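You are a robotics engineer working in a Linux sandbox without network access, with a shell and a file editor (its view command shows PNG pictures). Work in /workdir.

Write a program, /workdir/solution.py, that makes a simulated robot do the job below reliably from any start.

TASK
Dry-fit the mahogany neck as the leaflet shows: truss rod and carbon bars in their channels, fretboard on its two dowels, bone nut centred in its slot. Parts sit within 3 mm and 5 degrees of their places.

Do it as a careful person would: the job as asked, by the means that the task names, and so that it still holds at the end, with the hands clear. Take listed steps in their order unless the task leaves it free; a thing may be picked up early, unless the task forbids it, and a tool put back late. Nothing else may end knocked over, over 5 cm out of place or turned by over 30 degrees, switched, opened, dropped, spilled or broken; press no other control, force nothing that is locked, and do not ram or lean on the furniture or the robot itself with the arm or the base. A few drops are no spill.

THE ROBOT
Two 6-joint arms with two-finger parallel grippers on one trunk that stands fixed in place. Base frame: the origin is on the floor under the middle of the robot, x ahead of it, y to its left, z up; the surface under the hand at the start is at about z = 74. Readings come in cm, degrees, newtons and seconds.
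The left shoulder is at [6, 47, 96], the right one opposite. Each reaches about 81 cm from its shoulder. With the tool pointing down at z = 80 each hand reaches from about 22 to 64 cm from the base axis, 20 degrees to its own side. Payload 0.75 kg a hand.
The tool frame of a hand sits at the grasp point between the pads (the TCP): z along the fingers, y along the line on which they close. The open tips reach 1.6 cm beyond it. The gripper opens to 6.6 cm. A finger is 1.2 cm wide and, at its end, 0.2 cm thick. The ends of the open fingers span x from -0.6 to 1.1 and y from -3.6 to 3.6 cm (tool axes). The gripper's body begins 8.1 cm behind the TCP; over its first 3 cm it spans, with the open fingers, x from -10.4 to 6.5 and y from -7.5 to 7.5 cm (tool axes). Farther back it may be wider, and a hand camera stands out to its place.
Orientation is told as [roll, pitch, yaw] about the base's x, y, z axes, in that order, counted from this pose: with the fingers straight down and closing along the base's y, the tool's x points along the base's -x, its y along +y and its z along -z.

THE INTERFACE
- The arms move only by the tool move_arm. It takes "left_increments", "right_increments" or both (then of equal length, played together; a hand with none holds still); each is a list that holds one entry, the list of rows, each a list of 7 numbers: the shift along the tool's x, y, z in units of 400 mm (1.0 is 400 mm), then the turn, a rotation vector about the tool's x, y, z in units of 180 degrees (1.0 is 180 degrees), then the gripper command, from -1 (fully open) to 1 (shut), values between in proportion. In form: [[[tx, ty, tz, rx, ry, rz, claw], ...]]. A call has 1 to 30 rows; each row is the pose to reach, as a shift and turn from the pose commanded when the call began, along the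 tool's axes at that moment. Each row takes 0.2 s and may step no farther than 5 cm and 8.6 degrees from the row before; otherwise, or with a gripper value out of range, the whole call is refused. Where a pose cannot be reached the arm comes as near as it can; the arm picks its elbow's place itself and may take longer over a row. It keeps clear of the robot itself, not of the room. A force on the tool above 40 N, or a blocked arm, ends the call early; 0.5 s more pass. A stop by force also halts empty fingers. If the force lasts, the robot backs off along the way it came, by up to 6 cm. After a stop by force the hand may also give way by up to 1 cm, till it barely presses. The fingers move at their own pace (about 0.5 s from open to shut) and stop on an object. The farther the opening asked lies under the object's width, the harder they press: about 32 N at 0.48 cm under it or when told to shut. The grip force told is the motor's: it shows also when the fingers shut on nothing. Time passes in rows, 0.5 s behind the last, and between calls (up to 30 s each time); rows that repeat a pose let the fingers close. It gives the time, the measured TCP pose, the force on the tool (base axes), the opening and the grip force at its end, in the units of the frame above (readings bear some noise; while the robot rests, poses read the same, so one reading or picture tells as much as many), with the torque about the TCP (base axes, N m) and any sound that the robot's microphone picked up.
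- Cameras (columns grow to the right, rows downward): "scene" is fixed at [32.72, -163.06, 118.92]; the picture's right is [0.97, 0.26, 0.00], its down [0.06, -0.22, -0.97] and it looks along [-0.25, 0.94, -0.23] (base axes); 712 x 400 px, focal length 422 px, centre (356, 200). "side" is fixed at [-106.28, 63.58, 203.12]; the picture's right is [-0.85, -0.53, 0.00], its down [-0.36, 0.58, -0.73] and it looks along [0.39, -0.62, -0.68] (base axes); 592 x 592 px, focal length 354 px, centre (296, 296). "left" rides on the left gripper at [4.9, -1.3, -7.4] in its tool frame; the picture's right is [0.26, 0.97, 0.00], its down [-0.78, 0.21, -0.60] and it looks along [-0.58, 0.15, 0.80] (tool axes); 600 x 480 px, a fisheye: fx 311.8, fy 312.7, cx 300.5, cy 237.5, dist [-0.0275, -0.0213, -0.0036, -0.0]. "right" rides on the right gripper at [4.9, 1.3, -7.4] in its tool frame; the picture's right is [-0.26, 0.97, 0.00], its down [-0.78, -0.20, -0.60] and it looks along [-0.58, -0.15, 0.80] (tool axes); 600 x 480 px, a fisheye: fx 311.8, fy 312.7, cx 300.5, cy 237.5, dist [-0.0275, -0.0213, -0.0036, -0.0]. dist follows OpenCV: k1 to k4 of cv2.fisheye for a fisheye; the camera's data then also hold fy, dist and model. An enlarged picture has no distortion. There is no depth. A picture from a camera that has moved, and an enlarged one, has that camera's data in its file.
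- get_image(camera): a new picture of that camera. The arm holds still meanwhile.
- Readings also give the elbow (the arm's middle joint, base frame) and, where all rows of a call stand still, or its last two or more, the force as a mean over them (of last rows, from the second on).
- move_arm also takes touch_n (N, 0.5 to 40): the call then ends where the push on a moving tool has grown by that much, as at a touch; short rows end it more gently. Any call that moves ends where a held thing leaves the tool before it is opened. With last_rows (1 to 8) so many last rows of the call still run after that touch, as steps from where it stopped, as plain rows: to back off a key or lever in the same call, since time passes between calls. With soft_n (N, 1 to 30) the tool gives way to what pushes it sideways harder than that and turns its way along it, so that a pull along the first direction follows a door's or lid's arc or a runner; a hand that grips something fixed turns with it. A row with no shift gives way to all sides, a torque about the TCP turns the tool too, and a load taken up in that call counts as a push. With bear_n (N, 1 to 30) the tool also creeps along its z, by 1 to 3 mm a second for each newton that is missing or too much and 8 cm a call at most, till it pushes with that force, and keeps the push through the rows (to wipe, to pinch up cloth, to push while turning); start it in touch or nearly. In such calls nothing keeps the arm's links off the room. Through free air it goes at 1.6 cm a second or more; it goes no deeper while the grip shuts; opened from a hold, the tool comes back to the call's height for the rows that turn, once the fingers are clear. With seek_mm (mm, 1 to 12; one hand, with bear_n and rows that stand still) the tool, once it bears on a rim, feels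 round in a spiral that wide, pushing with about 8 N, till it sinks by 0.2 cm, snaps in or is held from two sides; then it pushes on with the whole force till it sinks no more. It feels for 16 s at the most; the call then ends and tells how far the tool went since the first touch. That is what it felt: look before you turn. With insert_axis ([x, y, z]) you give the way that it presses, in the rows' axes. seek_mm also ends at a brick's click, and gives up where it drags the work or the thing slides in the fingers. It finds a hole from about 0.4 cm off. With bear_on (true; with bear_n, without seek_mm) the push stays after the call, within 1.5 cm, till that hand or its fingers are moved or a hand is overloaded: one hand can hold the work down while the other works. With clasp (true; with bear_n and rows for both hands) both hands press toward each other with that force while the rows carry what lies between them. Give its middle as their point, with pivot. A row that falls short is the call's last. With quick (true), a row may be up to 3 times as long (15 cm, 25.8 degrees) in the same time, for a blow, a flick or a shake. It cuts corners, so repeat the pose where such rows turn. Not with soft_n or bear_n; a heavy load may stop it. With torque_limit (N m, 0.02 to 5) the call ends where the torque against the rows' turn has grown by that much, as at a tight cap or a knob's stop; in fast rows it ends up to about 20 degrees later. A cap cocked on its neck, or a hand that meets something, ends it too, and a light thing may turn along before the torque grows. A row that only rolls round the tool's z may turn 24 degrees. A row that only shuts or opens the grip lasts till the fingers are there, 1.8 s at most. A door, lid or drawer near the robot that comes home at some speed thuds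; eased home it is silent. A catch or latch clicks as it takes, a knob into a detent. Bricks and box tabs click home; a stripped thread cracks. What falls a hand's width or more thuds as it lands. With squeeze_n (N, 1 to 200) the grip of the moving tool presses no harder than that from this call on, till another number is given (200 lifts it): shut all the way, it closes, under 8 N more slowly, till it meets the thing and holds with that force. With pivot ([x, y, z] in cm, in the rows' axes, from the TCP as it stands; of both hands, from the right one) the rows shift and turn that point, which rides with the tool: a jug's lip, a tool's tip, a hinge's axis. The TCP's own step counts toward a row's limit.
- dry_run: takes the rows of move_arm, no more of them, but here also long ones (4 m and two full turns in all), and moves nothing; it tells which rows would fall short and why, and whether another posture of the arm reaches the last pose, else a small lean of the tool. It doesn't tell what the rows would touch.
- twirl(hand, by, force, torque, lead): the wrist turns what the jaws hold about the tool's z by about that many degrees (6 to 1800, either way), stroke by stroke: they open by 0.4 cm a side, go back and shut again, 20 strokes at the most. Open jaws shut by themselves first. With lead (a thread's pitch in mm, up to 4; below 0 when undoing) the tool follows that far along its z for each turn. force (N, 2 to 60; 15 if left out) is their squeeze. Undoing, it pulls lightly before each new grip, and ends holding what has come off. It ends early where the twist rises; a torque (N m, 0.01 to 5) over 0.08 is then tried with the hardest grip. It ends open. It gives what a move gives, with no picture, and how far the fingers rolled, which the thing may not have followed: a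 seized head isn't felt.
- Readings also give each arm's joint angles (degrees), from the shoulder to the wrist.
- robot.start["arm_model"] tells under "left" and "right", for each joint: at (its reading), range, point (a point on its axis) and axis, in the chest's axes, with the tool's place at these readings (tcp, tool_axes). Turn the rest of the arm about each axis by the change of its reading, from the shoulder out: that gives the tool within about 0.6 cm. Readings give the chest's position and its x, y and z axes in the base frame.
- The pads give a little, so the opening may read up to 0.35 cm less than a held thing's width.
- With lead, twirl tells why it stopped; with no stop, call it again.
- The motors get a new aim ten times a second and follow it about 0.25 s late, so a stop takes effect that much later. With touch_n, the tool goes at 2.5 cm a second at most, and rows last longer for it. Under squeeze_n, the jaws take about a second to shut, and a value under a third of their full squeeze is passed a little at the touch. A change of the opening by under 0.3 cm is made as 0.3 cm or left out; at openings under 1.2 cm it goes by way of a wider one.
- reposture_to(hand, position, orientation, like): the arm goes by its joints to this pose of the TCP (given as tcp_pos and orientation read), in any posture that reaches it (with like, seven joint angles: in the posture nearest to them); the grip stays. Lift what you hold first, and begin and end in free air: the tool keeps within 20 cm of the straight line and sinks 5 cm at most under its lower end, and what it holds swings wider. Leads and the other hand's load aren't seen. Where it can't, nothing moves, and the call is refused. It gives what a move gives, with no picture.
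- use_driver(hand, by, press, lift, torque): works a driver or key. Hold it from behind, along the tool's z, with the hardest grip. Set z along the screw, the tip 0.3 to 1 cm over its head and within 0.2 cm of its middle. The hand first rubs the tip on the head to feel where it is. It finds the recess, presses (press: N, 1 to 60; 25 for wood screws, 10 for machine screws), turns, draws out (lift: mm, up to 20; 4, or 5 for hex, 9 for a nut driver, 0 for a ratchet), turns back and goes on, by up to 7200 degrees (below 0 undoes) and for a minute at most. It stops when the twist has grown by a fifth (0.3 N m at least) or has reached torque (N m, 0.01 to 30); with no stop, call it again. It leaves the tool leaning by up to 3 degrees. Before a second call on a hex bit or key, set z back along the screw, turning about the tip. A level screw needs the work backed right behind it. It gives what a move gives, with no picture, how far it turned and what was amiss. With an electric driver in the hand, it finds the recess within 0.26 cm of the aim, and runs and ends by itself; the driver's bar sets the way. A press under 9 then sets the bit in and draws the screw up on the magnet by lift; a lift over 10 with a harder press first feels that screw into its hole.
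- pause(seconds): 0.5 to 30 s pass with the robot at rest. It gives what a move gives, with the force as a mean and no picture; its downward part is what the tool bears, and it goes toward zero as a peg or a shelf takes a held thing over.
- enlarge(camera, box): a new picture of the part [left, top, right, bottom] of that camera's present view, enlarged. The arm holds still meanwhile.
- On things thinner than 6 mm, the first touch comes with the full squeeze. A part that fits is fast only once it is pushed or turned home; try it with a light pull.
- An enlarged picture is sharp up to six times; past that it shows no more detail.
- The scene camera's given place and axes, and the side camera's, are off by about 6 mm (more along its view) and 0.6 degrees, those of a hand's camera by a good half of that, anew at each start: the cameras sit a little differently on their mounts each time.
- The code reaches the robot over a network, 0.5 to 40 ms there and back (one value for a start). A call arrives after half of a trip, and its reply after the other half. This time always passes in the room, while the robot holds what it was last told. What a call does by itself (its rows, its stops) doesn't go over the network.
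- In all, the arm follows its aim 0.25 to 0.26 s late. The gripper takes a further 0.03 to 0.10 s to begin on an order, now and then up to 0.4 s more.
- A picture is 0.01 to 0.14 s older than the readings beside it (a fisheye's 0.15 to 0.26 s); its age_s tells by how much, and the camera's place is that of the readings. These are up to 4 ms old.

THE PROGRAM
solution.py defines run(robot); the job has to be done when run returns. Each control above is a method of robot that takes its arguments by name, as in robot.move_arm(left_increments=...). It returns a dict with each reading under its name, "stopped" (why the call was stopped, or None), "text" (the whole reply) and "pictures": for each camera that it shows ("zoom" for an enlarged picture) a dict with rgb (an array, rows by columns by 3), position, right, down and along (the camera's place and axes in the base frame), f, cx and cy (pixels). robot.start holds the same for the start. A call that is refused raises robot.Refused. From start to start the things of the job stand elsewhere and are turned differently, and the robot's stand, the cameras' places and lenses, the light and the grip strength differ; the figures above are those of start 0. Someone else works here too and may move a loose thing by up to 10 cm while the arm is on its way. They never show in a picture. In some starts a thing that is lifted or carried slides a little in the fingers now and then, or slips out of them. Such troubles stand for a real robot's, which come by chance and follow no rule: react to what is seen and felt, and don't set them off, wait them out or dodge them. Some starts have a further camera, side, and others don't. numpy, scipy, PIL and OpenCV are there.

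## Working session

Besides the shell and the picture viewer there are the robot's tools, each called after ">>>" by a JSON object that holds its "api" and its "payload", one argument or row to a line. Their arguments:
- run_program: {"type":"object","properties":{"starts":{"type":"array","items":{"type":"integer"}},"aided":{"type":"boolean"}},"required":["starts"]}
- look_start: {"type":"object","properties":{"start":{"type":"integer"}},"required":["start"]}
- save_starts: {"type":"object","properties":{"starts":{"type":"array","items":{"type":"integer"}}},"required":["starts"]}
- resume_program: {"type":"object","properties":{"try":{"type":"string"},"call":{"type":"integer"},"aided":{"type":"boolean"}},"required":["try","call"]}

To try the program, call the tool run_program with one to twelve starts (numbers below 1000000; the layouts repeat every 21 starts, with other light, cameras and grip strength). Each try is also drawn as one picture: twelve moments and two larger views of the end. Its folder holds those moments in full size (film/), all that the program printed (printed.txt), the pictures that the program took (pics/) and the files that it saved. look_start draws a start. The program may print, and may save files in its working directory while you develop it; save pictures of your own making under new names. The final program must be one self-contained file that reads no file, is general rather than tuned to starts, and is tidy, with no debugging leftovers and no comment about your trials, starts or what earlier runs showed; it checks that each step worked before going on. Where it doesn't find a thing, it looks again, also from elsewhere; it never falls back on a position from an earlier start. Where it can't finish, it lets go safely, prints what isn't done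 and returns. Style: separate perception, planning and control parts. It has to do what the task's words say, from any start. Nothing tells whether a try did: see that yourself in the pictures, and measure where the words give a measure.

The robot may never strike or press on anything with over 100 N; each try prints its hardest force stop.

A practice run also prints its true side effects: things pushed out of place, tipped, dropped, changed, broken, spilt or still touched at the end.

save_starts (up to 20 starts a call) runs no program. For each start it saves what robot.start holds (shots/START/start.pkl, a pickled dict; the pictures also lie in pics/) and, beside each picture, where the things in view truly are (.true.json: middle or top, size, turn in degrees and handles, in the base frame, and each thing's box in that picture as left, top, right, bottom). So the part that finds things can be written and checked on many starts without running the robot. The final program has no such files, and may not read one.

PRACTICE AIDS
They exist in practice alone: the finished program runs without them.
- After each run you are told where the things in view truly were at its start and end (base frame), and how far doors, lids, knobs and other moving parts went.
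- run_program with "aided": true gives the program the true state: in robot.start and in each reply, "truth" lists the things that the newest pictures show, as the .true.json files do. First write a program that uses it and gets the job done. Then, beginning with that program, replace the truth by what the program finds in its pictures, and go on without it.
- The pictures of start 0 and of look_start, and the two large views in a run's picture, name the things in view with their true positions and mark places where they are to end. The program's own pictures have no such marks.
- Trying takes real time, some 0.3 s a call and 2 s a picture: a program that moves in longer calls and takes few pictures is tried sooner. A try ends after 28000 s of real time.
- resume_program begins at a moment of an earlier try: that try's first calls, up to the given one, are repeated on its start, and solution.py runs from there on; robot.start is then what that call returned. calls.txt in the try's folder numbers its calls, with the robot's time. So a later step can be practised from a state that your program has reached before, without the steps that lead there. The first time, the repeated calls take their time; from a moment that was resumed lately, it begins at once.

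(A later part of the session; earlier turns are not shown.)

```bash
cd /workdir; cat src/60_control* src/70_workshop*
```

```text
# ======================================================================================================
# Control: moves a hand in spite of its soft, sticky joints, and takes its pictures
# ======================================================================================================
class Hand:
    """One arm with its gripper and camera. Each joint has some play from friction, and a stiffness in N cm."""
    PLAY = np.array([0.22, 0.75, 0.4, 0.2, 0.12, 0.25]) * DEG
    STIFFNESS = np.array([10, 28, 23, 3, 11, 2]) * 1000.0

    def __init__(self, robot, side):
        start = robot.start
        self.robot, self.side = robot, side
        self.linkage = Linkage(start["arm_model"][side], np.array(start["chest position"]))
        self.calibration = Calibration(self.linkage, np.eye(4))
        self.read(start)
        self.command = self.linkage.forward(self.q)
        self.claw = -1.0
        self.bias = np.array([0, -0.55, 0.2, 0, -0.2, 0]) * DEG
        self.held, self.busy, self.partner, self.adrift = None, False, None, False
        self.told_mount = inverse(self.command) @ View(start["pictures"][side]).reported
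        self.mount = self.told_mount

    def read(self, reply):
        """Takes the joint angles from a reply, refined by its finer reading of the pose."""
        side = self.side
        q = np.array(reply[f"{side}_joint angles"])[JOINTS] * DEG * self.linkage.signs
        turned = Rotation.from_euler("xyz", reply[f"{side}_orientation"], degrees=True).as_matrix()
        told, tool = pose(reply[f"{side}_tcp_pos"], turned @ np.diag([-1.0, 1, -1])), self.linkage.forward(q)
        weights = 1 / spread(0.008, 0.04)
        slopes = np.vstack([self.linkage.jacobian(q) * weights[:, None], np.eye(6) * weights[-1]])
        misses = np.r_[twist_between(tool, told, origin(tool)) * weights, np.zeros(6)]
        self.q = q + np.linalg.lstsq(slopes, misses, rcond=None)[0]
        self.opening, self.squeeze = reply[f"{side}_grip_width"], reply[f"{side}_grasp_force"]

    @property
    def tool(self):
        return self.calibration.tool(self.q)

    def send(self, commands, claws=None, **limit):
        """Plays commanded poses (base frame), with rows put in where a step would be too long.

        A stop is a setback, unless a limit on the force is given.
        """
        rows, last = [], self.command
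        for command, claw in zip(commands, [self.claw] * len(commands) if claws is None else claws):
            rows += [(step, claw) for step in between(last, command, 4.5, 8 * DEG)]
            last = command
        for first in range(0, len(rows), 30):
            poses, grips = zip(*rows[first:first + 30])
            steps = inverse(self.command) @ np.array(poses)
            table = np.column_stack([origin(steps) / 40, rotvec(steps[:, :3, :3]) / np.pi, grips])
            reply = self.robot.move_arm(**{f"{self.side}_increments": [table.tolist()]}, **limit)
            self.command, self.claw = poses[-1], grips[-1]
            self.read(reply)
            self.partner.read(reply)
            halt = reply["stopped"] or next((key for key in reply if "out of reach" in key), None)
            if halt:
                self.note("halt", self, reply)
                self.command, self.adrift = self.linkage.forward(self.q), True
                if limit:
                    return
                raise Trouble(f"the {self.side} arm stopped: {halt}")

    def follow(self, path, free=True):
        """Moves through joint readings, leading each joint by its sag and its friction."""
        commands, last, heading = [], self.q, np.zeros(6)
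        for q in path:
            heading = np.clip(heading + (q - last) / (0.15 * DEG), -1, 1)
            commands.append(q + self.bias + heading * self.PLAY)
            last = q
        self.send(self.linkage.forward(np.array(commands)))
        if free and self.adrift:
            self.command, self.adrift = self.linkage.forward(commands[-1] + self.q - path[-1]), False
        elif free:
            self.bias += np.clip(path[-1] - self.q, -DEG, DEG) * 0.7

    def glide(self, goal, step=1.5, pivot=None, free=True):
        """Moves the tool in a straight line."""
        self.follow(self.calibration.joints(between(self.tool, goal, step, 4 * DEG, pivot)), free)

    def rise(self, height, up=Z):
        """Draws the tool back in a straight line, slowly at first, as far as the arm can follow."""
        steps = np.minimum(np.cumsum(np.minimum(0.15 * 2.0 ** np.arange(16), 1.5)), height)
        path = self.calibration.joints(shifted(self.tool, np.outer(np.unique(steps), up)))
        self.follow(path, free=False)

    def nudge(self, shifts, **limit):
        """Plays plain shifts from the present command; unlike turns, they leave the wrist's joints at rest."""
        self.send(shifted(self.command, np.array(shifts) @ self.calibration.mounting()[:3, :3]), **limit)

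    def slide(self, shift):
        """Nudges the tool on till it has truly moved by a small shift."""
        goal, way = origin(self.tool) + shift, unit(shift)
        for _ in range(6):
            rest = (goal - origin(self.tool)) @ way
            if rest < 0.06:
                return
            self.nudge(np.outer((0.5, 1), min(rest, 0.25) * way))

    def push(self, depth, force):
        """Goes straight down, by no more than the depth, till it pushes with the force."""
        self.nudge(np.outer(np.linspace(0, depth, 26)[1:], -Z), touch_n=force)

    def sink(self, spot, depth, across, most, gate=0.0):
        """Wiggles a spot of the tool down from free air by a depth, and returns how far it got.

        While it sticks, the push grows up to the most, but only once it has sunk past the gate. Soft joints would turn
        a plain shift into a slanting push, so each one is led by as much as it gives under a straight one.
        """
        axes, linkage = self.calibration.mounting()[:3, :3], self.linkage
        lever = (spot - origin(self.tool)) @ axes
        give = linkage.jacobian(self.q).T @ np.r_[-Z, np.cross(lever, -Z)] / self.STIFFNESS
        local, aim, force = point(inverse(self.tool), spot), self.command, 0.0
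        self.nudge(np.outer(np.arange(1, 6) * 0.1, -Z))
        sunk = spot[2] - point(self.tool, local)[2]
        while sunk < depth - 0.1 and force <= (most if sunk > gate else 3):
            loaded = linkage.forward(linkage.inverse(shifted(aim, -sunk * Z)) + force * give)
            self.send(shifted(loaded, wiggle(across, min(0.3, depth - sunk + 0.05)) @ axes), touch_n=40)
            before, sunk = sunk, spot[2] - point(self.tool, local)[2]
            self.note("sank", force, point(self.tool, local) - spot)
            force += (sunk < before + 0.06) * (3 + 0.3 * force)
        self.send([shifted(aim, -sunk * Z)] * 2)
        return sunk

    def settle(self, marks, targets, slack, up=Z, tries=36, first=1):
        """Lands again and again in the same way, correcting its aim ever less, till points of the tool meet their targets."""
        back = self.calibration.mounting()[:3, :3].T
        aside = back.T @ np.cross(Z, unit(origin(self.command) - self.linkage.shoulder))
        path = np.array([rise * up - off * aside for rise, off in
                         ((1.2, 0.1), (2.4, 0.6), (2.4, 0.6), (1.6, 0.3), (0.8, 0), (0.4, 0), (0.2, 0), (0, 0))])
        for attempt in range(tries):
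            tool = self.tool
            misses = (targets - carry(tool, marks)) / slack
            self.note("land", attempt, misses * slack)
            if attempt >= first and abs(misses).max() < 1 + 0.07 * attempt:
                return
            slopes = point_slopes(carry(tool, marks) - origin(tool)) / np.ravel(slack)[:, None]
            damping = np.diag(spread(1.0, 0.25) ** -2)
            twist = np.linalg.solve(slopes.T @ slopes + damping, slopes.T @ misses.ravel())
            twist *= 1 if attempt < 2 or abs(misses * slack).max() > 0.7 else max(0.3, 1 / attempt)
            aim = twisted(self.command, (twist.reshape(2, 3) @ back.T).ravel(), origin(self.command))
            self.send(shifted(aim, path @ back.T))
        raise Trouble(f"the {self.side} hand does not come to its place")

    def note(self, *what):
        pass

    def rest(self):
        self.send([self.command] * 2)

    def grip(self, opening):
        claw = float(np.clip(1 - 2 * opening / FULL_OPENING, -1, 1))
        if claw != self.claw:
            self.send([self.command] * 4, [claw] * 4)

    def picture(self, box=None):
        """A view, placed by the calibration; with a box, an enlarged one."""
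        reply = self.robot.enlarge(camera=self.side, box=box) if box else self.robot.get_image(camera=self.side)
        view = View(reply["pictures"]["zoom" if box else self.side])
        view.q = self.q = self.linkage.inverse(view.reported @ inverse(self.told_mount))
        view.fingers = [solid.at(inverse(self.mount)) for solid in finger_solids(self.opening)]
        view.place = self.calibration.tool(view.q) @ self.mount
        return view

    def zoom(self, wide, spot, radius):
        """Enlarges the part of the wide view that shows so many cm around a spot."""
        half = float(np.clip(radius * wide.focal / norm(spot - wide.eye), 50, 150))
        centre = np.clip(wide.pixels(spot), half, (wide.width - half, wide.height - half))
        return self.picture([*map(float, centre - half), *map(float, centre + half)])
# ======================================================================================================
# The workshop: both hands, what is known of the bench, and how that knowledge is got
# ======================================================================================================
class Workshop:
    """The two hands and what is known of the things on the bench."""
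    SURVEY = (((0, 24), (0, 0)), ((-17, 27), (-11, 6)), ((-16, 8), (-12, -4)), ((-13, 18), (10, 0)),
              ((-10, -4), (0, -3)), ((9, 4), (-2, -4)), ((10, 26), (0, 8)), ((10, 16), (-14, 0)))

    def __init__(self, robot):
        self.hands = [Hand(robot, "right"), Hand(robot, "left")]
        self.hands[0].partner, self.hands[1].partner = self.hands[::-1]
        self.parts = [Part(kind) for kind in KINDS for _ in kind.goals]
        self.leaflet = leaflet_solid(np.array([(15, -35, 0), (15, 35, 0)]))
        self.stands = {}
        self.surveys = 0

    def solids(self, *without):
        """All known bodies on the bench, but for the given parts or the neck."""
        things = [(NECK, pose())] * (NECK not in without) + list(self.stands.items())
        things += [(part.shape, part.place) for part in self.parts if part.place is not None and part not in without]
        deck = DECK.at(self.hands[0].calibration.mounting())
        return [self.leaflet, deck, *HARDWARE_TRAY, *(solid for shape, place in things for solid in shape.solids_at(place))]

    def screens(self, kind, part=None):
        """All that may hide a part. A long one that lies flush in its channel still shows its upper edges."""
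        return self.solids(NECK, part) + [solid.grown(-0.13 * kind.long) for solid in NECK.solids]

    def park(self, hand):
        """Takes an empty hand up and back to its own side."""
        home, route = home_posture(hand), None
        if hand.calibration.tools and norm(hand.q - home) > 5 * DEG:
            hand.rise(max(0.1, 9 - origin(hand.tool)[2]))
            route = plan_route(hand, hand.calibration.tool(home), self.solids(), hand.partner)
        hand.follow(joint_steps(hand.q, home) if route is None else route)
        hand.grip(FULL_OPENING)

    def go(self, hand, *goals):
        """Moves a hand to the first of the tool poses that it can get to; if need be, free hands make way first."""
        for idle in (None, *(free for free in (hand.partner, hand) if not free.busy)):
            if idle:
                self.park(idle)
            routes = (plan_route(hand, goal, self.solids(hand.held), hand.partner) for goal in goals)
            route = next((route for route in routes if route is not None), None)
            if route is not None:
                return hand.follow(route)
        self.note("noway", hand, goals)
        raise Trouble(f"there is no way for the {hand.side} hand")

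    def look(self, hand, spots=()):
        """Takes a wide picture and enlargements of (spot, radius), and finds the hand's true pose from the neck.

        The last fit leaves out the jig's cross edges, since the neck has some play along it.
        """
        other = hand.partner
        arm = gripper_solids(other.tool, other.opening)
        wide = hand.picture()
        wide.screens = arm
        views = [wide] + [hand.zoom(wide, np.array(spot, float), radius) for spot, radius in spots
                          if wide.shows(spot + np.array([0 * Z, X, -X, Y, -Y]) * radius / 3, 25).sum() > 1]
        for view in views:
            view.screens = [solid.grown(0.06) for solid in self.solids(NECK)] + arm
            view.fingers += [finger.at(inverse(view.place) @ other.tool) for finger in finger_solids(other.opening)]
        tool, doubt = hand.calibration.tool(wide.q), hand.calibration.doubt(wide.q)
        error = np.sqrt(np.trace(doubt[:3, :3]) + np.trace(doubt[3:, 3:]) * wide.eye[2] ** 2)
        fit = fit_shape(views, NECK, pose(), 4 * doubt, narrowing(0.3), origin(tool))
        if error > 0.45 or fit.quality < 0.6:
            guess = search_neck(wide, pose(), 2 + min(2 * error, 4), np.arange(-4, 4.1, 1), (-3, 0, 3), 0.15)
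            second = fit_shape(views, NECK, guess, 4 * doubt + np.diag(spread(0.5, 1) ** 2), narrowing(0.5), origin(tool))
            fit = max(fit, second, key=lambda fit: fit.quality)
        self.note("look", hand, views, fit, error)
        correction = pose()
        if fit.quality > 0.55 and fit.count > 120:
            fit = fit_shape(views, BARE_NECK, fit.place, spread(0.15, 0.3), narrowing(0.15), origin(tool))
            correction, doubt = inverse(fit.place), np.linalg.inv(fit.information / 12 + np.linalg.inv(doubt))
            hand.calibration.learn(wide.q, correction @ tool, np.linalg.inv(fit.information + np.diag(spread(3, 6) ** -2)))
        for view in views:
            view.place, view.doubt, view.screens = correction @ view.place, repivoted(doubt, -origin(tool)), arm
        return views

    def note(self, *what):
        pass

    def calibrate_camera(self, hand):
        """Finds the camera's true place on the hand from the fingertips in its picture."""
        wide = hand.picture()
        tips = [hand.zoom(wide, point(hand.tool, (0.3, y, 1.0)), 1.7) for y in (-3.3, 3.3)]
        for view in tips:
            view.place, view.fingers = pose(), []
        shape = Shape([], fingertip_edges(hand.opening), fuzz=0.001)
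        for shift in sorted(itertools.product(signed(1), signed(1), signed(0.7, 1.4, 2.1)), key=norm):
            guess = shifted(inverse(hand.told_mount), np.multiply(shift, (0.45, 0.45, 1)))
            fit = fit_shape(tips, shape, guess, spread((0.4, 0.4, 0.8), 0.4), narrowing(0.6), 0 * Z)
            if fit.support > 0.85:
                hand.mount = inverse(fit.place)
                self.note("mount", twist_between(hand.told_mount, hand.mount, origin(hand.mount)), shift, fit.support)
                return True
        return False

    def sight_neck(self, hand, guesses, shift, closely):
        """Starts the hand's calibration afresh from a search for the neck; returns the fit."""
        wide, fits = hand.picture(), []
        fitted = [solid.grown(0.1) for part in self.parts if part.goal is not None for solid in part.shape.solids_at(part.goal)]
        shape = Shape(NECK.solids + fitted, NECK.edges, fuzz=NECK.fuzz)
        for guess in guesses:
            guess = search_neck(wide, guess, shift, np.arange(-15, 15.1, 1.5), (-3, 0, 3), 0.3)
            guess = search_neck(wide, guess, 3, np.arange(-2, 2.1, 0.5), (-2, -1, 0, 1, 2), 0.15)
            fits.append(fit_shape([wide], shape, guess, spread(1.5, 3), narrowing(0.6), wide.eye))
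            if fits[-1].quality > 0.75:
                break
        fit = max(fits, key=lambda fit: fit.support + fit.quality)
        if closely:
            spots = [point(fit.place, (0, y, NECK_TOP)) for y in ((13, 26) if self.end_of(hand) > 0 else (-29, -22))]
            views = [wide] + [hand.zoom(wide, spot, 7) for spot in spots]
            fit = fit_shape(views, shape, fit.place, spread(1.5, 3), narrowing(0.6), wide.eye)
        self.note("first", hand, [wide], fit)
        if fit.support > 0.55 and fit.count > 100:
            neck = inverse(hand.calibration.mounting()) @ fit.place
            seen = inverse(fit.place) @ hand.calibration.tool(wide.q)
            level = pose((*origin(neck)[:2], 74), turn(np.arctan2(neck[1, 0], neck[0, 0]), Z))
            hand.calibration = Calibration(hand.linkage, inverse(level))
            hand.calibration.learn(wide.q, seen, np.diag(spread(0.2, 0.4) ** 2))
        return fit

    def find_neck(self, hand):
        """Ties the hand's camera to its fingertips, and the arm to the neck."""
        side = np.sign(hand.linkage.shoulder[1])
        for x, y, lean in ((40, 16, 14), (44, 24, 20), (36, 8, 6), (40, 32, 12), (46, 12, 22), (30, 20, 0)):
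            hand.calibration = Calibration(hand.linkage, pose())
            tool = pose((x, side * y - 8, 98), turn(np.pi - lean * DEG, Y))
            hand.follow(joint_steps(hand.q, hand.linkage.inverse(tool)))
            hand.rest()
            if not self.calibrate_camera(hand):
                continue
            self.sight_neck(hand, [pose((53, -10, 74), turn(heading, Z)) for heading in (0, np.pi)], 24, False)
            if not hand.calibration.tools:
                continue
            self.view_from(hand, self.landmark(hand), 28 * Z)
            fit = self.sight_neck(hand, [pose()], 12, True)
            if fit.quality > 0.65 and fit.cross_count > 25:
                return
        hand.calibration = Calibration(hand.linkage, pose())
        raise Trouble("the neck was not found")

    def knows_neck(self, hand):
        """Tells whether the neck is where the hand's calibration has it."""
        if not hand.calibration.tools:
            return False
        self.view_from(hand, self.landmark(hand), 28 * Z)
        wide = hand.picture()
        wide.screens = [solid.grown(0.06) for solid in self.solids(NECK)]
        fit = fit_shape([wide], NECK, pose(), spread(0.4, 0.6), narrowing(0.5), wide.eye)
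        self.note("first", hand, [wide], fit)
        return fit.quality > 0.6 and norm(point(fit.place, self.landmark(hand)) - self.landmark(hand)) < 0.4

    def landmark(self, hand):
        return np.array([-2, 21 * self.end_of(hand) - 3, NECK_TOP])

    def end_of(self, hand):
        """+1 for the hand at the neck's head, -1 for the one at its heel."""
        return np.sign(hand.linkage.shoulder[1] * hand.calibration.base[1, 1])

    def nearer_hand(self, spot):
        return min(self.hands, key=lambda hand: norm(point(hand.calibration.mounting(), hand.linkage.shoulder) - spot))

    def view_from(self, hand, spot, offset):
        """Brings the hand's camera near to a place beside a spot, and turns it to the spot."""
        other = hand.partner
        options = viewpoints(hand, spot, self.solids(), other, [other.q])
        options.sort(key=lambda option: option[2] + norm(option[0] - spot - offset) / 3)
        hand.grip(FULL_OPENING)
        self.go(hand, *(tool for _, tool, _ in options[:5]))
        hand.rest()

    def survey(self):
        """Pictures of the whole bench, each place from several sides, and from other sides at each call."""
        views, swing = [], turn(self.surveys * 100 * DEG, Z)
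        self.surveys += 1
        for hand in self.hands:
            self.park(hand.partner)
            if not self.knows_neck(hand):
                self.find_neck(hand)
            mirror = (1, self.end_of(hand), 1)
            for place, offset in self.SURVEY:
                spot = np.array([*place, 0.0]) * mirror
                self.view_from(hand, spot, swing @ (*offset, 27) * mirror)
                views += self.look(hand, [(spot + 6 * Y, 11), (spot - 6 * Y, 11)])
        return views

    def take_stock(self):
        """Finds the stands and every part that is not seated."""
        views = self.survey()
        loose = [part for part in self.parts if part.goal is None]
        for view in views:
            view.screens = NECK.solids[:3]
        chart = Chart(views)
        self.leaflet = chart.leaflet() or self.leaflet
        chart.erase(self.leaflet)
        for shape, yaws in ((BLOCK, np.arange(0, 90, 3)), (ROD_REST, np.arange(-90, 90, 2))):
            for score, place in chart.search(shape, yaws, [0], 4, [])[:1]:
                if score > 0.55 and place[2, 3] + shape.corners[:, 2].min() < 0.35:
                    self.stands[shape] = fit_shape(near_views(views, shape, place), shape, place,
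                                                   spread((0.5, 0.5, 0.2), (0.05, 0.05, 3)), narrowing(0.4)).place
        earlier = {part: part.place for part in loose}
        for part in loose:
            part.place = None
        for kind in (BOARD_KIND, ROD_KIND, BAR_KIND, NUT_KIND, DOWEL_KIND):
            if kind is NUT_KIND:
                sticks = [carry(part.place, np.outer((-0.5, 0.5), part.shape.size * Y)) for part in self.parts
                          if part.kind in (ROD_KIND, BAR_KIND) and part.place is not None]
                for view in views:
                    view.screens = NECK.solids[:3]
                chart = Chart(views, sticks)
                chart.erase(self.leaflet)
            for part in (part for part in loose if part.kind is kind):
                part.place = self.identify(kind, chart, views, earlier[part])
                self.note("found", part)
                if kind is BOARD_KIND and BOARD_REST not in self.stands and part.place is not None:
                    self.stands[BOARD_REST] = pose(origin(part.place) * (1, 1, 0), levelled(part.place))

    def identify(self, kind, chart, views, earlier):
        """The pose of one more part of a kind, or None."""
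        solids = self.solids()
        supports = solids + [box((-40, 40), (-50, 50), (0, 1.4))] * (kind is BOARD_KIND)
        found = chart.search(kind.shape, kind.yaws, kind.tilts, 12 if kind.long else 40, solids)
        if kind is BOARD_KIND:
            found = chart.search(kind.shape, kind.yaws, kind.tilts, 4, supports) + found
        guesses = [place for score, place in found[:5] if score > 0.15]
        if earlier is not None:
            guesses += [earlier, *(goal for goal in kind.goals if norm(origin(goal) - origin(earlier)) < 2.5)]
        candidates = []
        for guess in guesses:
            for view in views:
                view.screens = self.screens(kind)
            fit = fit_shape(near_views(views, kind.shape, guess), kind.shape, guess, kind.doubt, narrowing(0.4))
            others = self.solids(NECK)
            if clearance(origin(fit.place), others) > 0.1 and clearance(carry(fit.place, kind.shape.wires), others) > -0.25:
                candidates.append((fit.quality * min(1, fit.count / 30) + chart.score(kind.shape, fit.place), fit))
        for merit, fit in sorted(candidates, key=lambda entry: -entry[0])[:3]:
            self.note("candidate", kind, merit, fit)
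            if not kind.long and merit > 0.5:
                fit = self.inspect(kind, fit.place)
            if fit.quality > 0.6 and merit > (0.9 if kind.long else 0.5):
                return fit.place
        return None

    def inspect(self, kind, place):
        """Fits a small part to close pictures from two sides."""
        hand = self.nearer_hand(origin(place))
        self.park(hand.partner)
        views = []
        for offset in ((-14, 0, 20), (0, 16 * self.end_of(hand), 19)):
            self.view_from(hand, origin(place), np.array(offset))
            views += self.look(hand, [(origin(place), 4)])
        for view in views:
            view.screens = self.solids()
        fit = fit_shape(views, kind.shape, place, 2 * kind.doubt, narrowing(0.7))
        self.note("inspect", hand, views, fit, kind)
        return fit if fit.count > 30 else Fit(place, fit.information)

    def pictures_of(self, worker, part, marks, slack, to_grip):
        """Fresh views of a part, the other hand's from two sides and the worker's own.

        For a part that is to be gripped, they are placed by the worker's hand rather than by the neck.
        """
        kind, observer, looks = part.kind, worker.partner, []
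        spots = [(spot, 3.5) for spot in carry(part.place, marks[:2 if kind.long else 1])]
        observer.grip(FULL_OPENING)
        for tools in best_viewpoints(observer, worker, kind.shape, part.place, marks, slack, self.solids(part)):
            with suppress(Trouble):
                self.go(observer, *tools)
                observer.rest()
                looks += [(worker.q, view) for view in self.look(observer, spots)]
        views = self.look(worker, spots + [(point(worker.tool, TIP), 3.5)] * kind.long)
        for then, view in looks:
            if worker.held is part:
                view.place = worker.tool @ inverse(worker.calibration.tool(then)) @ view.place
            view.doubt = view.doubt + to_grip * views[0].doubt
        for view in views if to_grip else ():
            view.place, view.doubt = worker.calibration.tool(view.q) @ worker.mount, np.zeros((6, 6))
        views += [view for _, view in looks]
        for view in views:
            view.screens = view.screens + self.screens(kind, part)
        return views

    def measure(self, worker, part, marks, slack, doubt, pivot, others=(), to_grip=False):
        """Fits a part to fresh pictures: where it is thought to be, at the other poses, and where it may have slid to."""
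        kind, held = part.kind, worker.held is part
        views = self.pictures_of(worker, part, marks, slack, to_grip)
        if held:
            part.place = worker.tool @ part.hold
        fit = max((fit_shape(views, kind.shape, place, doubt, narrowing(0.5), pivot) for place in (part.place, *others)),
                  key=lambda fit: fit.merit)
        needed = fit.merit + 0.25 * abs(fit.merit) + 5
        for twist in kind.slips if held and fit.quality < 0.7 else ():
            slid = fit_shape(views, kind.shape, worker.tool @ twisted(part.hold, twist, TIP), doubt, narrowing(0.5), pivot)
            if slid.merit > max(needed, fit.merit):
                fit = slid
            if fit.quality > 0.85:
                break
        self.note("measure", worker, views, fit, part)
        if fit.quality < 0.5 or fit.count < 15:
            raise Trouble(f"the {kind.name} is not where it should be")
        part.place = fit.place
        if held:
            part.hold = inverse(worker.tool) @ part.place
```

```bash
cd /workdir; cat src/80_job*; cat devlib.py; cat brief.sh log.sh sub.py
```

```text
# ======================================================================================================
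# The job: takes each part to its seat, and checks every step
# ======================================================================================================
class Fitter(Workshop):
    """Fits the parts in the leaflet's order."""
    PATIENCE = 12

    def pick(self, part, transfer):
        """Takes a part and lifts it clear."""
        hand, grasp, kind = transfer.hand, transfer.grasp, part.kind
        part.place, part.width, part.trials = transfer.start, grasp["width"], 0
        up = way_out(part.place @ grasp["tool"])
        self.go(hand, shifted(part.place @ grasp["tool"], 3.5 * up))
        hand.busy = True
        hand.grip(roomy_width(part.place @ grasp["tool"], part.width, self.solids(part)))
        marks = point(grasp["tool"], TIP) + np.outer((0, 0.2, -0.2), kind.shape.axis * kind.shape.size)
        slack = [(0.06, 0.06, 0.04), (0.1, 0.2, 0.1), (0.1, 0.2, 0.1)]
        self.measure(hand, part, marks, slack, kind.doubt, origin(part.place), to_grip=True)
        tool = part.place @ grasp["tool"]
        if finger_room(tool, part.width, self.solids(part)) < -0.1:
            raise Trouble(f"there is no room to grip the {kind.name}")
        tips = np.array([(x, side * hand.opening / 2, TIP_Z) for x in TIP_X for side in (-1, 1)])
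        above = 0.9 + part.width * abs(tool[2, 1])
        hand.glide(shifted(tool, above * up))
        hand.settle(tips, carry(tool, tips) + above * up, np.full(tips.shape, 0.1), up)
        hand.nudge(np.outer(np.linspace(0, -above, 5)[1:], up))
        hand.settle(tips, carry(tool, tips), np.tile((0.08, 0.08, 0.05), (4, 1)), up, first=0)
        slip = twist_between(inverse(grasp["tool"]), inverse(hand.tool) @ part.place, TIP) * (1, 0, 1, 0, 1, 0)
        hand.grip(0)
        hand.held, part.hold, part.home = part, twisted(inverse(grasp["tool"]), slip, TIP), part.place
        self.note("gripped", hand, part)
        self.check_grip(hand)
        hand.rise(2.5, up)
        self.check_grip(hand)

    def check_grip(self, hand):
        part = hand.held
        if not part or hand.opening < max(0.6 * part.width - 0.1, part.width - 1):
            hand.held = None
            raise Trouble(f"the {hand.side} hand has lost its part")

    def measure_held(self, hand, marks):
        self.check_grip(hand)
        part, turned = hand.held, np.kron(np.eye(2), hand.tool[:3, :3])
        part.place = hand.tool @ part.hold
        doubt = turned @ np.diag(part.kind.looseness ** 2) @ turned.T
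        self.measure(hand, part, marks, part.kind.slack, doubt, point(hand.tool, TIP))

    def release(self, hand):
        part, hand.held = hand.held, None
        part.place = hand.tool @ part.hold
        hand.grip(open_width(part.width))
        hand.rise(3.5, way_out(hand.tool))

    def marks(self, hand, kind, goal):
        """A kind's marks; of a long one, the first is at the end that the other hand sees best."""
        marks = np.array(kind.marks, float)
        if kind.long and point(goal, marks[0])[1] * self.end_of(hand) > point(goal, marks[1])[1] * self.end_of(hand):
            marks[:2] = marks[1::-1]
        return marks

    def offsets(self, part, goal, marks):
        offsets = carry(part.place, marks) - carry(goal, marks)
        self.note("offsets", part, offsets)
        return offsets

    def hover(self, hand, place, marks, height, scale):
        """Settles the held part so far above a place."""
        part = hand.held
        hand.settle(carry(part.hold, marks), carry(place, marks) + height * Z, scale * np.array(part.kind.slack))

    def line_up(self, hand, place, marks):
        """Brings the held part close above a place, till the pictures agree that it is there."""
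        part = hand.held
        height = 0.35 if part.kind.long else 0.7
        for _ in range(3):
            hand.glide(shifted(place, (height + 0.35) * Z) @ inverse(part.hold))
            self.hover(hand, place, marks, height, 3)
            expected = part.hold
            self.measure_held(hand, marks)
            if norm(carry(part.hold, marks) - carry(expected, marks)).max() < (0.45 if part.kind.long else 0.25):
                return

    def set_down(self, hand, place):
        """Lays the held part on a free place."""
        part = hand.held
        marks = self.marks(hand, part.kind, place)
        self.go(hand, shifted(place, 2 * Z) @ inverse(part.hold))
        with suppress(Trouble):
            self.measure_held(hand, marks)
        self.check_grip(hand)
        hand.glide(shifted(place, 0.9 * Z) @ inverse(part.hold))
        self.hover(hand, place, marks, 0.5, 3)
        hand.nudge(np.outer(np.arange(1, 8) * 0.1, -Z))
        self.release(hand)

    def room_to_sink(self, hand, goal):
        """How far the held part can go down to its goal before the fingers touch something."""
        part = hand.held
        grip = point(inverse(part.hold), TIP)
        drop = max(0, point(part.place, grip)[2] - point(goal, grip)[2])
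        return drop - min(drop, release_height(shifted(hand.tool, -drop * Z), part.width, self.solids(part), drop))

    def rock_in(self, hand, goal, marks, onward):
        """Rocks a rod or bar down if it has found its groove; tells whether it will drop into place when it is let go."""
        part, kind = hand.held, hand.held.kind
        self.measure_held(hand, marks)
        offsets = self.offsets(part, goal, marks)
        for _ in range(2 if offsets[0, 2] < kind.seat - 0.15 and abs(offsets[0] @ kind.across) < 0.25 else 0):
            slide = onward * (0.22 - offsets[0] @ onward)
            depth = self.room_to_sink(hand, goal) + 0.25
            hand.nudge(np.vstack([np.linspace(0, slide, 5)[1:], slide + wiggle(kind.across, depth)]))
            self.measure_held(hand, marks)
            offsets = self.offsets(part, goal, marks)
            if np.all(offsets[:, 2] < (kind.seat / 2, kind.seat + 0.75)) and abs(offsets[:, :2]).max() < 0.25:
                return True
        return False

    def push_in(self, hand, goal, marks):
        """Pushes a small part down from above its seat, and tells whether it is well in. For a dowel, that is felt."""
        part, kind = hand.held, hand.held.kind
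        part.place = hand.tool @ part.hold
        foot = point(part.place, (0, 0, marks[0, 2]))
        above = origin(part.place)[2] - origin(goal)[2] - kind.seat
        inside = hand.sink(foot, self.room_to_sink(hand, goal), kind.across, kind.firmness, above + 0.2) - above
        self.note("inside", round(inside, 2))
        if kind is DOWEL_KIND:
            return inside > 0.45
        for _ in range(3 if inside > 0.04 else 0):
            self.measure_held(hand, marks)
            offsets = self.offsets(part, goal, marks)
            if offsets[:2, 2].mean() > kind.seat - 0.08 or abs(offsets[:2, 1]).max() > 0.15:
                return False
            if abs(offsets[0, 0]) < 0.12:
                return True
            hand.slide(-offsets[0, 0] * X)
        return False

    def thread_on(self, hand, goal, marks):
        """Steers the fretboard down once one of its holes is on a dowel; tells whether both have got there."""
        part, kind = hand.held, hand.held.kind
        for last in (False, False, False, True):
            self.measure_held(hand, marks)
            offsets = self.offsets(part, goal, marks)[:2]
            threaded = (offsets[:, 2] < kind.seat - 0.15) & (norm(offsets[:, :2]) < 0.25)
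            if threaded.all() and offsets[:, 2].max() < kind.seat / 2:
                return True
            if last or not threaded.any():
                return False
            slide = -X * offsets[~threaded, 0].sum() / 2
            depth = self.room_to_sink(hand, goal) + 0.1
            hand.nudge(np.vstack([np.linspace(0, slide, 3)[1:], slide + wiggle(kind.across, depth)]))

    def seat(self, hand, goal):
        """Offers the held part to its seat, one end first if it is long, till it is so far in that it can be let go."""
        part = hand.held
        kind, marks = part.kind, self.marks(hand, part.kind, goal)
        lead = point(goal, marks[0])
        along = unit(lead - point(goal, marks[1]))
        onward = Y if kind is ROD_KIND else along
        entry = twisted(goal, np.r_[kind.seat * Z - kind.backoff * onward, np.cross(Z, along) * kind.lean * DEG], lead)
        self.go(hand, shifted(entry, 1.5 * Z) @ inverse(part.hold))
        self.measure_held(hand, marks)
        for attempt in range(7):
            self.line_up(hand, entry, marks)
            if kind.long:
                aside, shifts = feeling(kind.across, attempt)
                self.hover(hand, shifted(entry, aside), marks, 0.15, 1)
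                self.offsets(Part(kind, hand.tool @ part.hold), entry, marks)
                hand.nudge(shifts)
                done = self.thread_on(hand, goal, marks) if kind is BOARD_KIND else self.rock_in(hand, goal, marks, onward)
            else:
                self.hover(hand, shifted(entry, scatter(kind.across, attempt)), marks, 0.2, 1)
                self.offsets(Part(kind, hand.tool @ part.hold), entry, marks)
                done = self.push_in(hand, goal, marks)
            if done:
                return self.release(hand)
            hand.nudge(wiggle(kind.across, -1.0, 0.15)[1::2])
            hand.rise(kind.seat)
        raise Trouble(f"the {kind.name} does not go in")

    def press(self, part, mark, depth, slide):
        """Puts shut fingers on a part above one of its marks, presses it down by some depth, and slides it."""
        spot = point(part.place, (*(0.9 * mark[:2]), 0)) + Z * part.shape.size[2] / 2
        hand, tool = plan_press(self.hands, spot, self.solids(part))
        self.go(hand, shifted(tool, 3 * Z))
        hand.grip(0)
        self.look(hand)
        tips = np.array([(x, 0, TIP_Z) for x in TIP_X])
        hand.glide(shifted(tool, Z))
        hand.settle(tips, carry(tool, tips) + 0.25 * Z, np.tile((0.06, 0.06, 0.12), (2, 1)))
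        touch = point(hand.tool @ inverse(tool), spot)
        hand.sink(touch, touch[2] - spot[2] + depth + 0.05, part.kind.across, part.kind.firmness)
        if slide.any():
            hand.nudge([-0.15 * Z, -0.3 * Z])
            hand.slide(slide)
        hand.rise(3.5)
        hand.grip(2)
        return hand

    def confirm(self, hand, part, goal):
        """Looks whether a part that was let go sits at its goal; presses it home if it stands proud or has slid."""
        kind, along = part.kind, goal[:3, 1] * (part.kind is not DOWEL_KIND)
        for extra in (0, 0.1, 0.2, 0.3, None):
            marks, last, part.place = self.marks(hand, kind, goal), part.place, goal
            hand.busy = True
            self.measure(hand, part, marks, kind.slack, kind.doubt, origin(goal), [last])
            hand.busy = False
            offsets = self.offsets(part, goal, marks)
            heights, slid = offsets[:, 2], offsets.mean(axis=0) @ along
            if heights.min() < -0.3 or abs(offsets - slid * along)[:, :2].max() > 0.45 or abs(slid) > 1.5:
                break
            if heights.max() < 0.18 and abs(offsets[:, :2]).max() < kind.tolerance:
                part.goal = goal
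                return
            if extra is not None:
                slide = -slid * along * (abs(slid) > 0.15)
                hand = self.press(part, marks[heights[:2].argmax()], max(0, heights[:2].max()) + extra, slide)
        raise Trouble(f"the {kind.name} is not seated")

    def stand_by(self, part):
        """Brings the hand that is nearer to a part to where it sees it."""
        hand = self.nearer_hand(origin(part.place))
        self.view_from(hand, origin(part.place), np.array([-10, 0, 20]))
        return hand

    def free_goals(self, kind):
        taken = [origin(part.goal) for part in self.parts if part.kind is kind and part.goal is not None]
        return [goal for goal in kind.goals if all(norm(origin(goal) - spot) > 0.5 for spot in taken)]

    def plan(self, part, start, goal, seat=None, limit=25.0):
        seat = part.kind.seat if seat is None else seat
        return plan_transfer(self.hands, part.kind, start, goal, self.solids(part), seat, limit)

    def relay(self, part, goals, limit):
        """Moves a part to a place from which a goal costs less than the limit; tells whether there was one."""
        for place in itertools.islice(resting_places(part, self.stands.get(ROD_REST), self.solids(part)), 40):
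            if any(self.plan(part, place, goal, limit=limit).hand for goal in goals):
                transfer = self.plan(part, part.place, place, seat=0)
                if transfer.hand:
                    self.note("plan", part, transfer)
                    self.pick(part, transfer)
                    self.set_down(transfer.hand, transfer.goal)
                    part.place, transfer.hand.busy = place, False
                    return True
        return False

    def advance(self, kind):
        """Seats one part of a kind, or makes that easier: by clearing it of small parts, or by a relay."""
        self.note("state")
        loose = [part for part in self.parts if part.goal is None and part.place is not None]
        goals = self.free_goals(kind)
        for part, goal in itertools.product((part for part in loose if part.kind is kind), goals):
            goal = part.nearest(goal)
            if part.engages(goal):
                part.trials += 1
                return self.confirm(self.stand_by(part), part, goal)
        options = [(self.plan(part, part.place, goal), part) for part in loose if part.kind is kind for goal in goals]
        if not options:
            raise Trouble(f"the {kind.name} was not found")
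        transfer, part = min(options, key=lambda option: option[0].cost)
        for small in (small for small in loose if kind.long and not small.kind.long):
            if clearance(carry(small.place, small.shape.wires), part.shape.solids_at(part.place)) < 0.3:
                if self.relay(small, small.kind.goals, 25):
                    return
        if transfer.cost > 4 and self.relay(part, goals, min(25, transfer.cost - 1.5)):
            return
        self.note("plan", part, transfer)
        if not transfer.hand:
            raise Trouble(f"the {kind.name} is out of reach")
        self.pick(part, transfer)
        self.seat(transfer.hand, transfer.goal)
        self.confirm(transfer.hand, part, transfer.goal)

    def put_back(self, hand):
        """Frees a hand: its part goes back to where it was, or else to any free place."""
        part = hand.held
        solids = self.solids(part)
        places = (easiest_pose(hand, place, solids)
                  for place in (part.home, *resting_places(part, self.stands.get(ROD_REST), solids)))
        with suppress(Trouble):
            hand.rest()
            self.check_grip(hand)
            for place in itertools.islice((place for place in places if place is not None), 5):
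                with suppress(Trouble):
                    hand.rise(1.5)
                    return self.set_down(hand, place)
                self.check_grip(hand)
            hand.push(12, 8)
            self.release(hand)

    def let_go(self):
        """Puts down what the hands hold, and takes them away."""
        for hand in self.hands:
            if hand.held:
                self.put_back(hand)
            hand.held, hand.busy = None, False
        for hand in self.hands:
            with suppress(Trouble):
                self.park(hand)

    def work(self):
        """Does the job, and takes stock anew after each setback; returns the kinds that are left undone."""
        for _ in range(self.PATIENCE):
            try:
                self.take_stock()
                for kind in KINDS:
                    while self.free_goals(kind):
                        self.advance(kind)
                break
            except Trouble as trouble:
                print(f"Setback: {trouble}.")
            finally:
                self.let_go()
        return [kind for kind in KINDS if self.free_goals(kind)]


def run(robot):
    undone = Fitter(robot).work()
    print("Not fitted: " + ", ".join(kind.name for kind in undone) + "." if undone else "All parts are seated.")
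np.set_printoptions(precision=3,suppress=True,linewidth=190)
def dot_at(im,u,col,r=1.2):
    if np.all(abs(u)<5000):cv2.circle(im,tuple(int(v) for v in np.round(u*16)),int(r*16),col,-1,cv2.LINE_AA,4)
def canvas(view):return np.ascontiguousarray(view.picture['rgb'][...,::-1]).copy()
def draw(view,shape,place,im=None,reach=.06):
    im=canvas(view) if im is None else im
    m=match_edges(view,shape,place,reach)
    if not len(m.points):return im
    ok=m.found&(abs(m.misses(place))<3*np.hypot(.4*m.pixel,.012))
    for u,k in zip(view.pixels(carry(place,m.points)),ok):dot_at(im,u,(0,255,0) if k else(255,0,255),1.3)
    return im
def wire(view,solids,im=None,col=(0,255,255)):
    im=canvas(view) if im is None else im
    for s in solids:
        for u in view.pixels(s.wires(.15)):dot_at(im,u,col,.7)
    return im
def sheet(ims,cols=4,size=400,out='/workdir/v/a.png'):
    o=[]
    for i in ims:
        s=size/max(i.shape[:2]);i=cv2.resize(i,None,fx=s,fy=s,interpolation=cv2.INTER_AREA if s<1 else cv2.INTER_CUBIC);o.append(i)
    h=max(i.shape[0] for i in o);w=max(i.shape[1] for i in o)
    o=[cv2.copyMakeBorder(i,0,h-i.shape[0],0,w-i.shape[1],0) for i in o]
    while len(o)%cols:o.append(o[0]*0)
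    cv2.imwrite(out,np.vstack([np.hstack(o[k:k+cols]) for k in range(0,len(o),cols)]))
def label(im,t):
    cv2.putText(im,t,(4,22),0,.7,(0,0,0),4);cv2.putText(im,t,(4,22),0,.7,(0,255,255),1);return im
def tw(t):return np.r_[t[:3],t[3:]/DEG]
def load_survey(d):
    S=pickle.load(open(glob.glob(f'/workdir/runs/{d}*/survey.pkl')[0],'rb'));V=[]
    for e in S['views']:
        v=View(e['picture']);vars(v).update(e);v.fingers=[Solid(c) for c in e['fingers']];V.append(v)
    return S,V
def part_ortho(V,place,xs,ys,z,cell,maxres=.06):
    import warnings;warnings.simplefilter('ignore')
    G0=plane_grid(xs,ys,z,cell);GG=carry(place,G0.reshape(-1,3)).reshape(G0.shape);out=[];FF=[finger_free(v) for v in V]
    for k in range(0,GG.shape[1],200):
        G=GG[:,k:k+200];st=[np.full(G.shape,np.nan,np.float32)]
        C=G[::5,::5]
        for v,ff in zip(V,FF):
            res=norm(C-v.eye)/v.focal/(unit(v.eye-C)@place[:3,2])
            if not((res<maxres)&(res>0)).any():continue
            ok=v.shows(C.reshape(-1,3)).reshape(C.shape[:2])&(res<maxres)&(res>0)
            if not ok.any():continue
            px=v.pixels(G).astype(np.float32)
            ok=np.kron(ok,np.ones((5,5),bool))[:G.shape[0],:G.shape[1]]&(cv2.remap(ff,px,None,cv2.INTER_NEAREST)>0)
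            c=v.colours(px,.3);c[~ok]=np.nan;st.append(c)
        out.append(np.nanmedian(np.array(st),0))
    return np.nan_to_num(np.hstack(out)).clip(0,255).astype(np.uint8)[...,::-1].copy()
def ticks(im,xs,ys,cell):
    for y in range(int(np.ceil(ys[0])),int(ys[1])+1):
        c=int(round((y-ys[0])/cell));cv2.line(im,(c,0),(c,7),(255,255,0));cv2.putText(im,str(y),(c+2,16),0,.35,(255,0,0),1)
    for x in range(int(np.ceil(xs[0])),int(xs[1])+1):
        c=int(round((x-xs[0])/cell));cv2.line(im,(0,c),(7,c),(255,255,0));cv2.putText(im,str(x),(8,c+3),0,.35,(255,0,0),1)
    return im
def _solid(c,p):
    s=object.__new__(Solid);s.corners,s.planes=c,p;return s
def load_dbg(d,n):
    S=pickle.load(open(glob.glob(f'/workdir/runs/{d}*/dbg/{n:03d}.pkl')[0],'rb'));V=[]
    for e in S['views']:
        v=View(e['picture']);vars(v).update(e);v.fingers=[Solid(c) for c in e['fingers']];v.screens=[_solid(*s) for s in e['screens']];V.append(v)
    return V,S['place'],[k for k in KINDS if k.name==S['kind']][0],S
#!/bin/bash
# brief.sh run start : one line per step
grep -E "plan|OFFS|Setb|HALT|NOWAY|gripped|None|Trace|Error|END|seated|Not fit|inside|sank" runs/$1_start$2/out.txt | sed -E 's/^\[ *([0-9]+) c([0-9]+) [0-9]+s\] OFFSETS/ o\1/; s/^\[.*\] gripped/ g/; s/^\[.*\] inside/ in/; s/^ +(land[^s]*)?sank/ s/; s/ +sank//g; s/ tip \[.* q / q /; s/([[ (-])0\./\1./g' | cut -c1-${3:-230} | awk '/^ [ogis]/{printf "%s",$0;next}{printf "\n%s\n",$0}' | grep -v '^$'
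#!/bin/bash
# log.sh run start [from-pattern] [width]
sed -n "/${3:-plan}/,\$p" runs/$1_start$2/out.txt | grep -v "  look " | cut -c1-${4:-170}
import glob
def F(k):return glob.glob(f'/workdir/src/{k}*')[0] if k[0].isdigit() else '/workdir/'+k
def sub(k,a,b,n=1):
    f=F(k);s=open(f).read();assert a in s,(f,a);open(f,'w').write(s.replace(a,b,n))
def cut(k,a,b,new):
    "replace from marker a up to (not including) marker b; b=None -> end"
    f=F(k);s=open(f).read();i=s.index(a);j=len(s) if b is None else s.index(b,i+1);open(f,'w').write(s[:i]+new+s[j:])
def add(k,new):open(F(k),'a').write(new)
```

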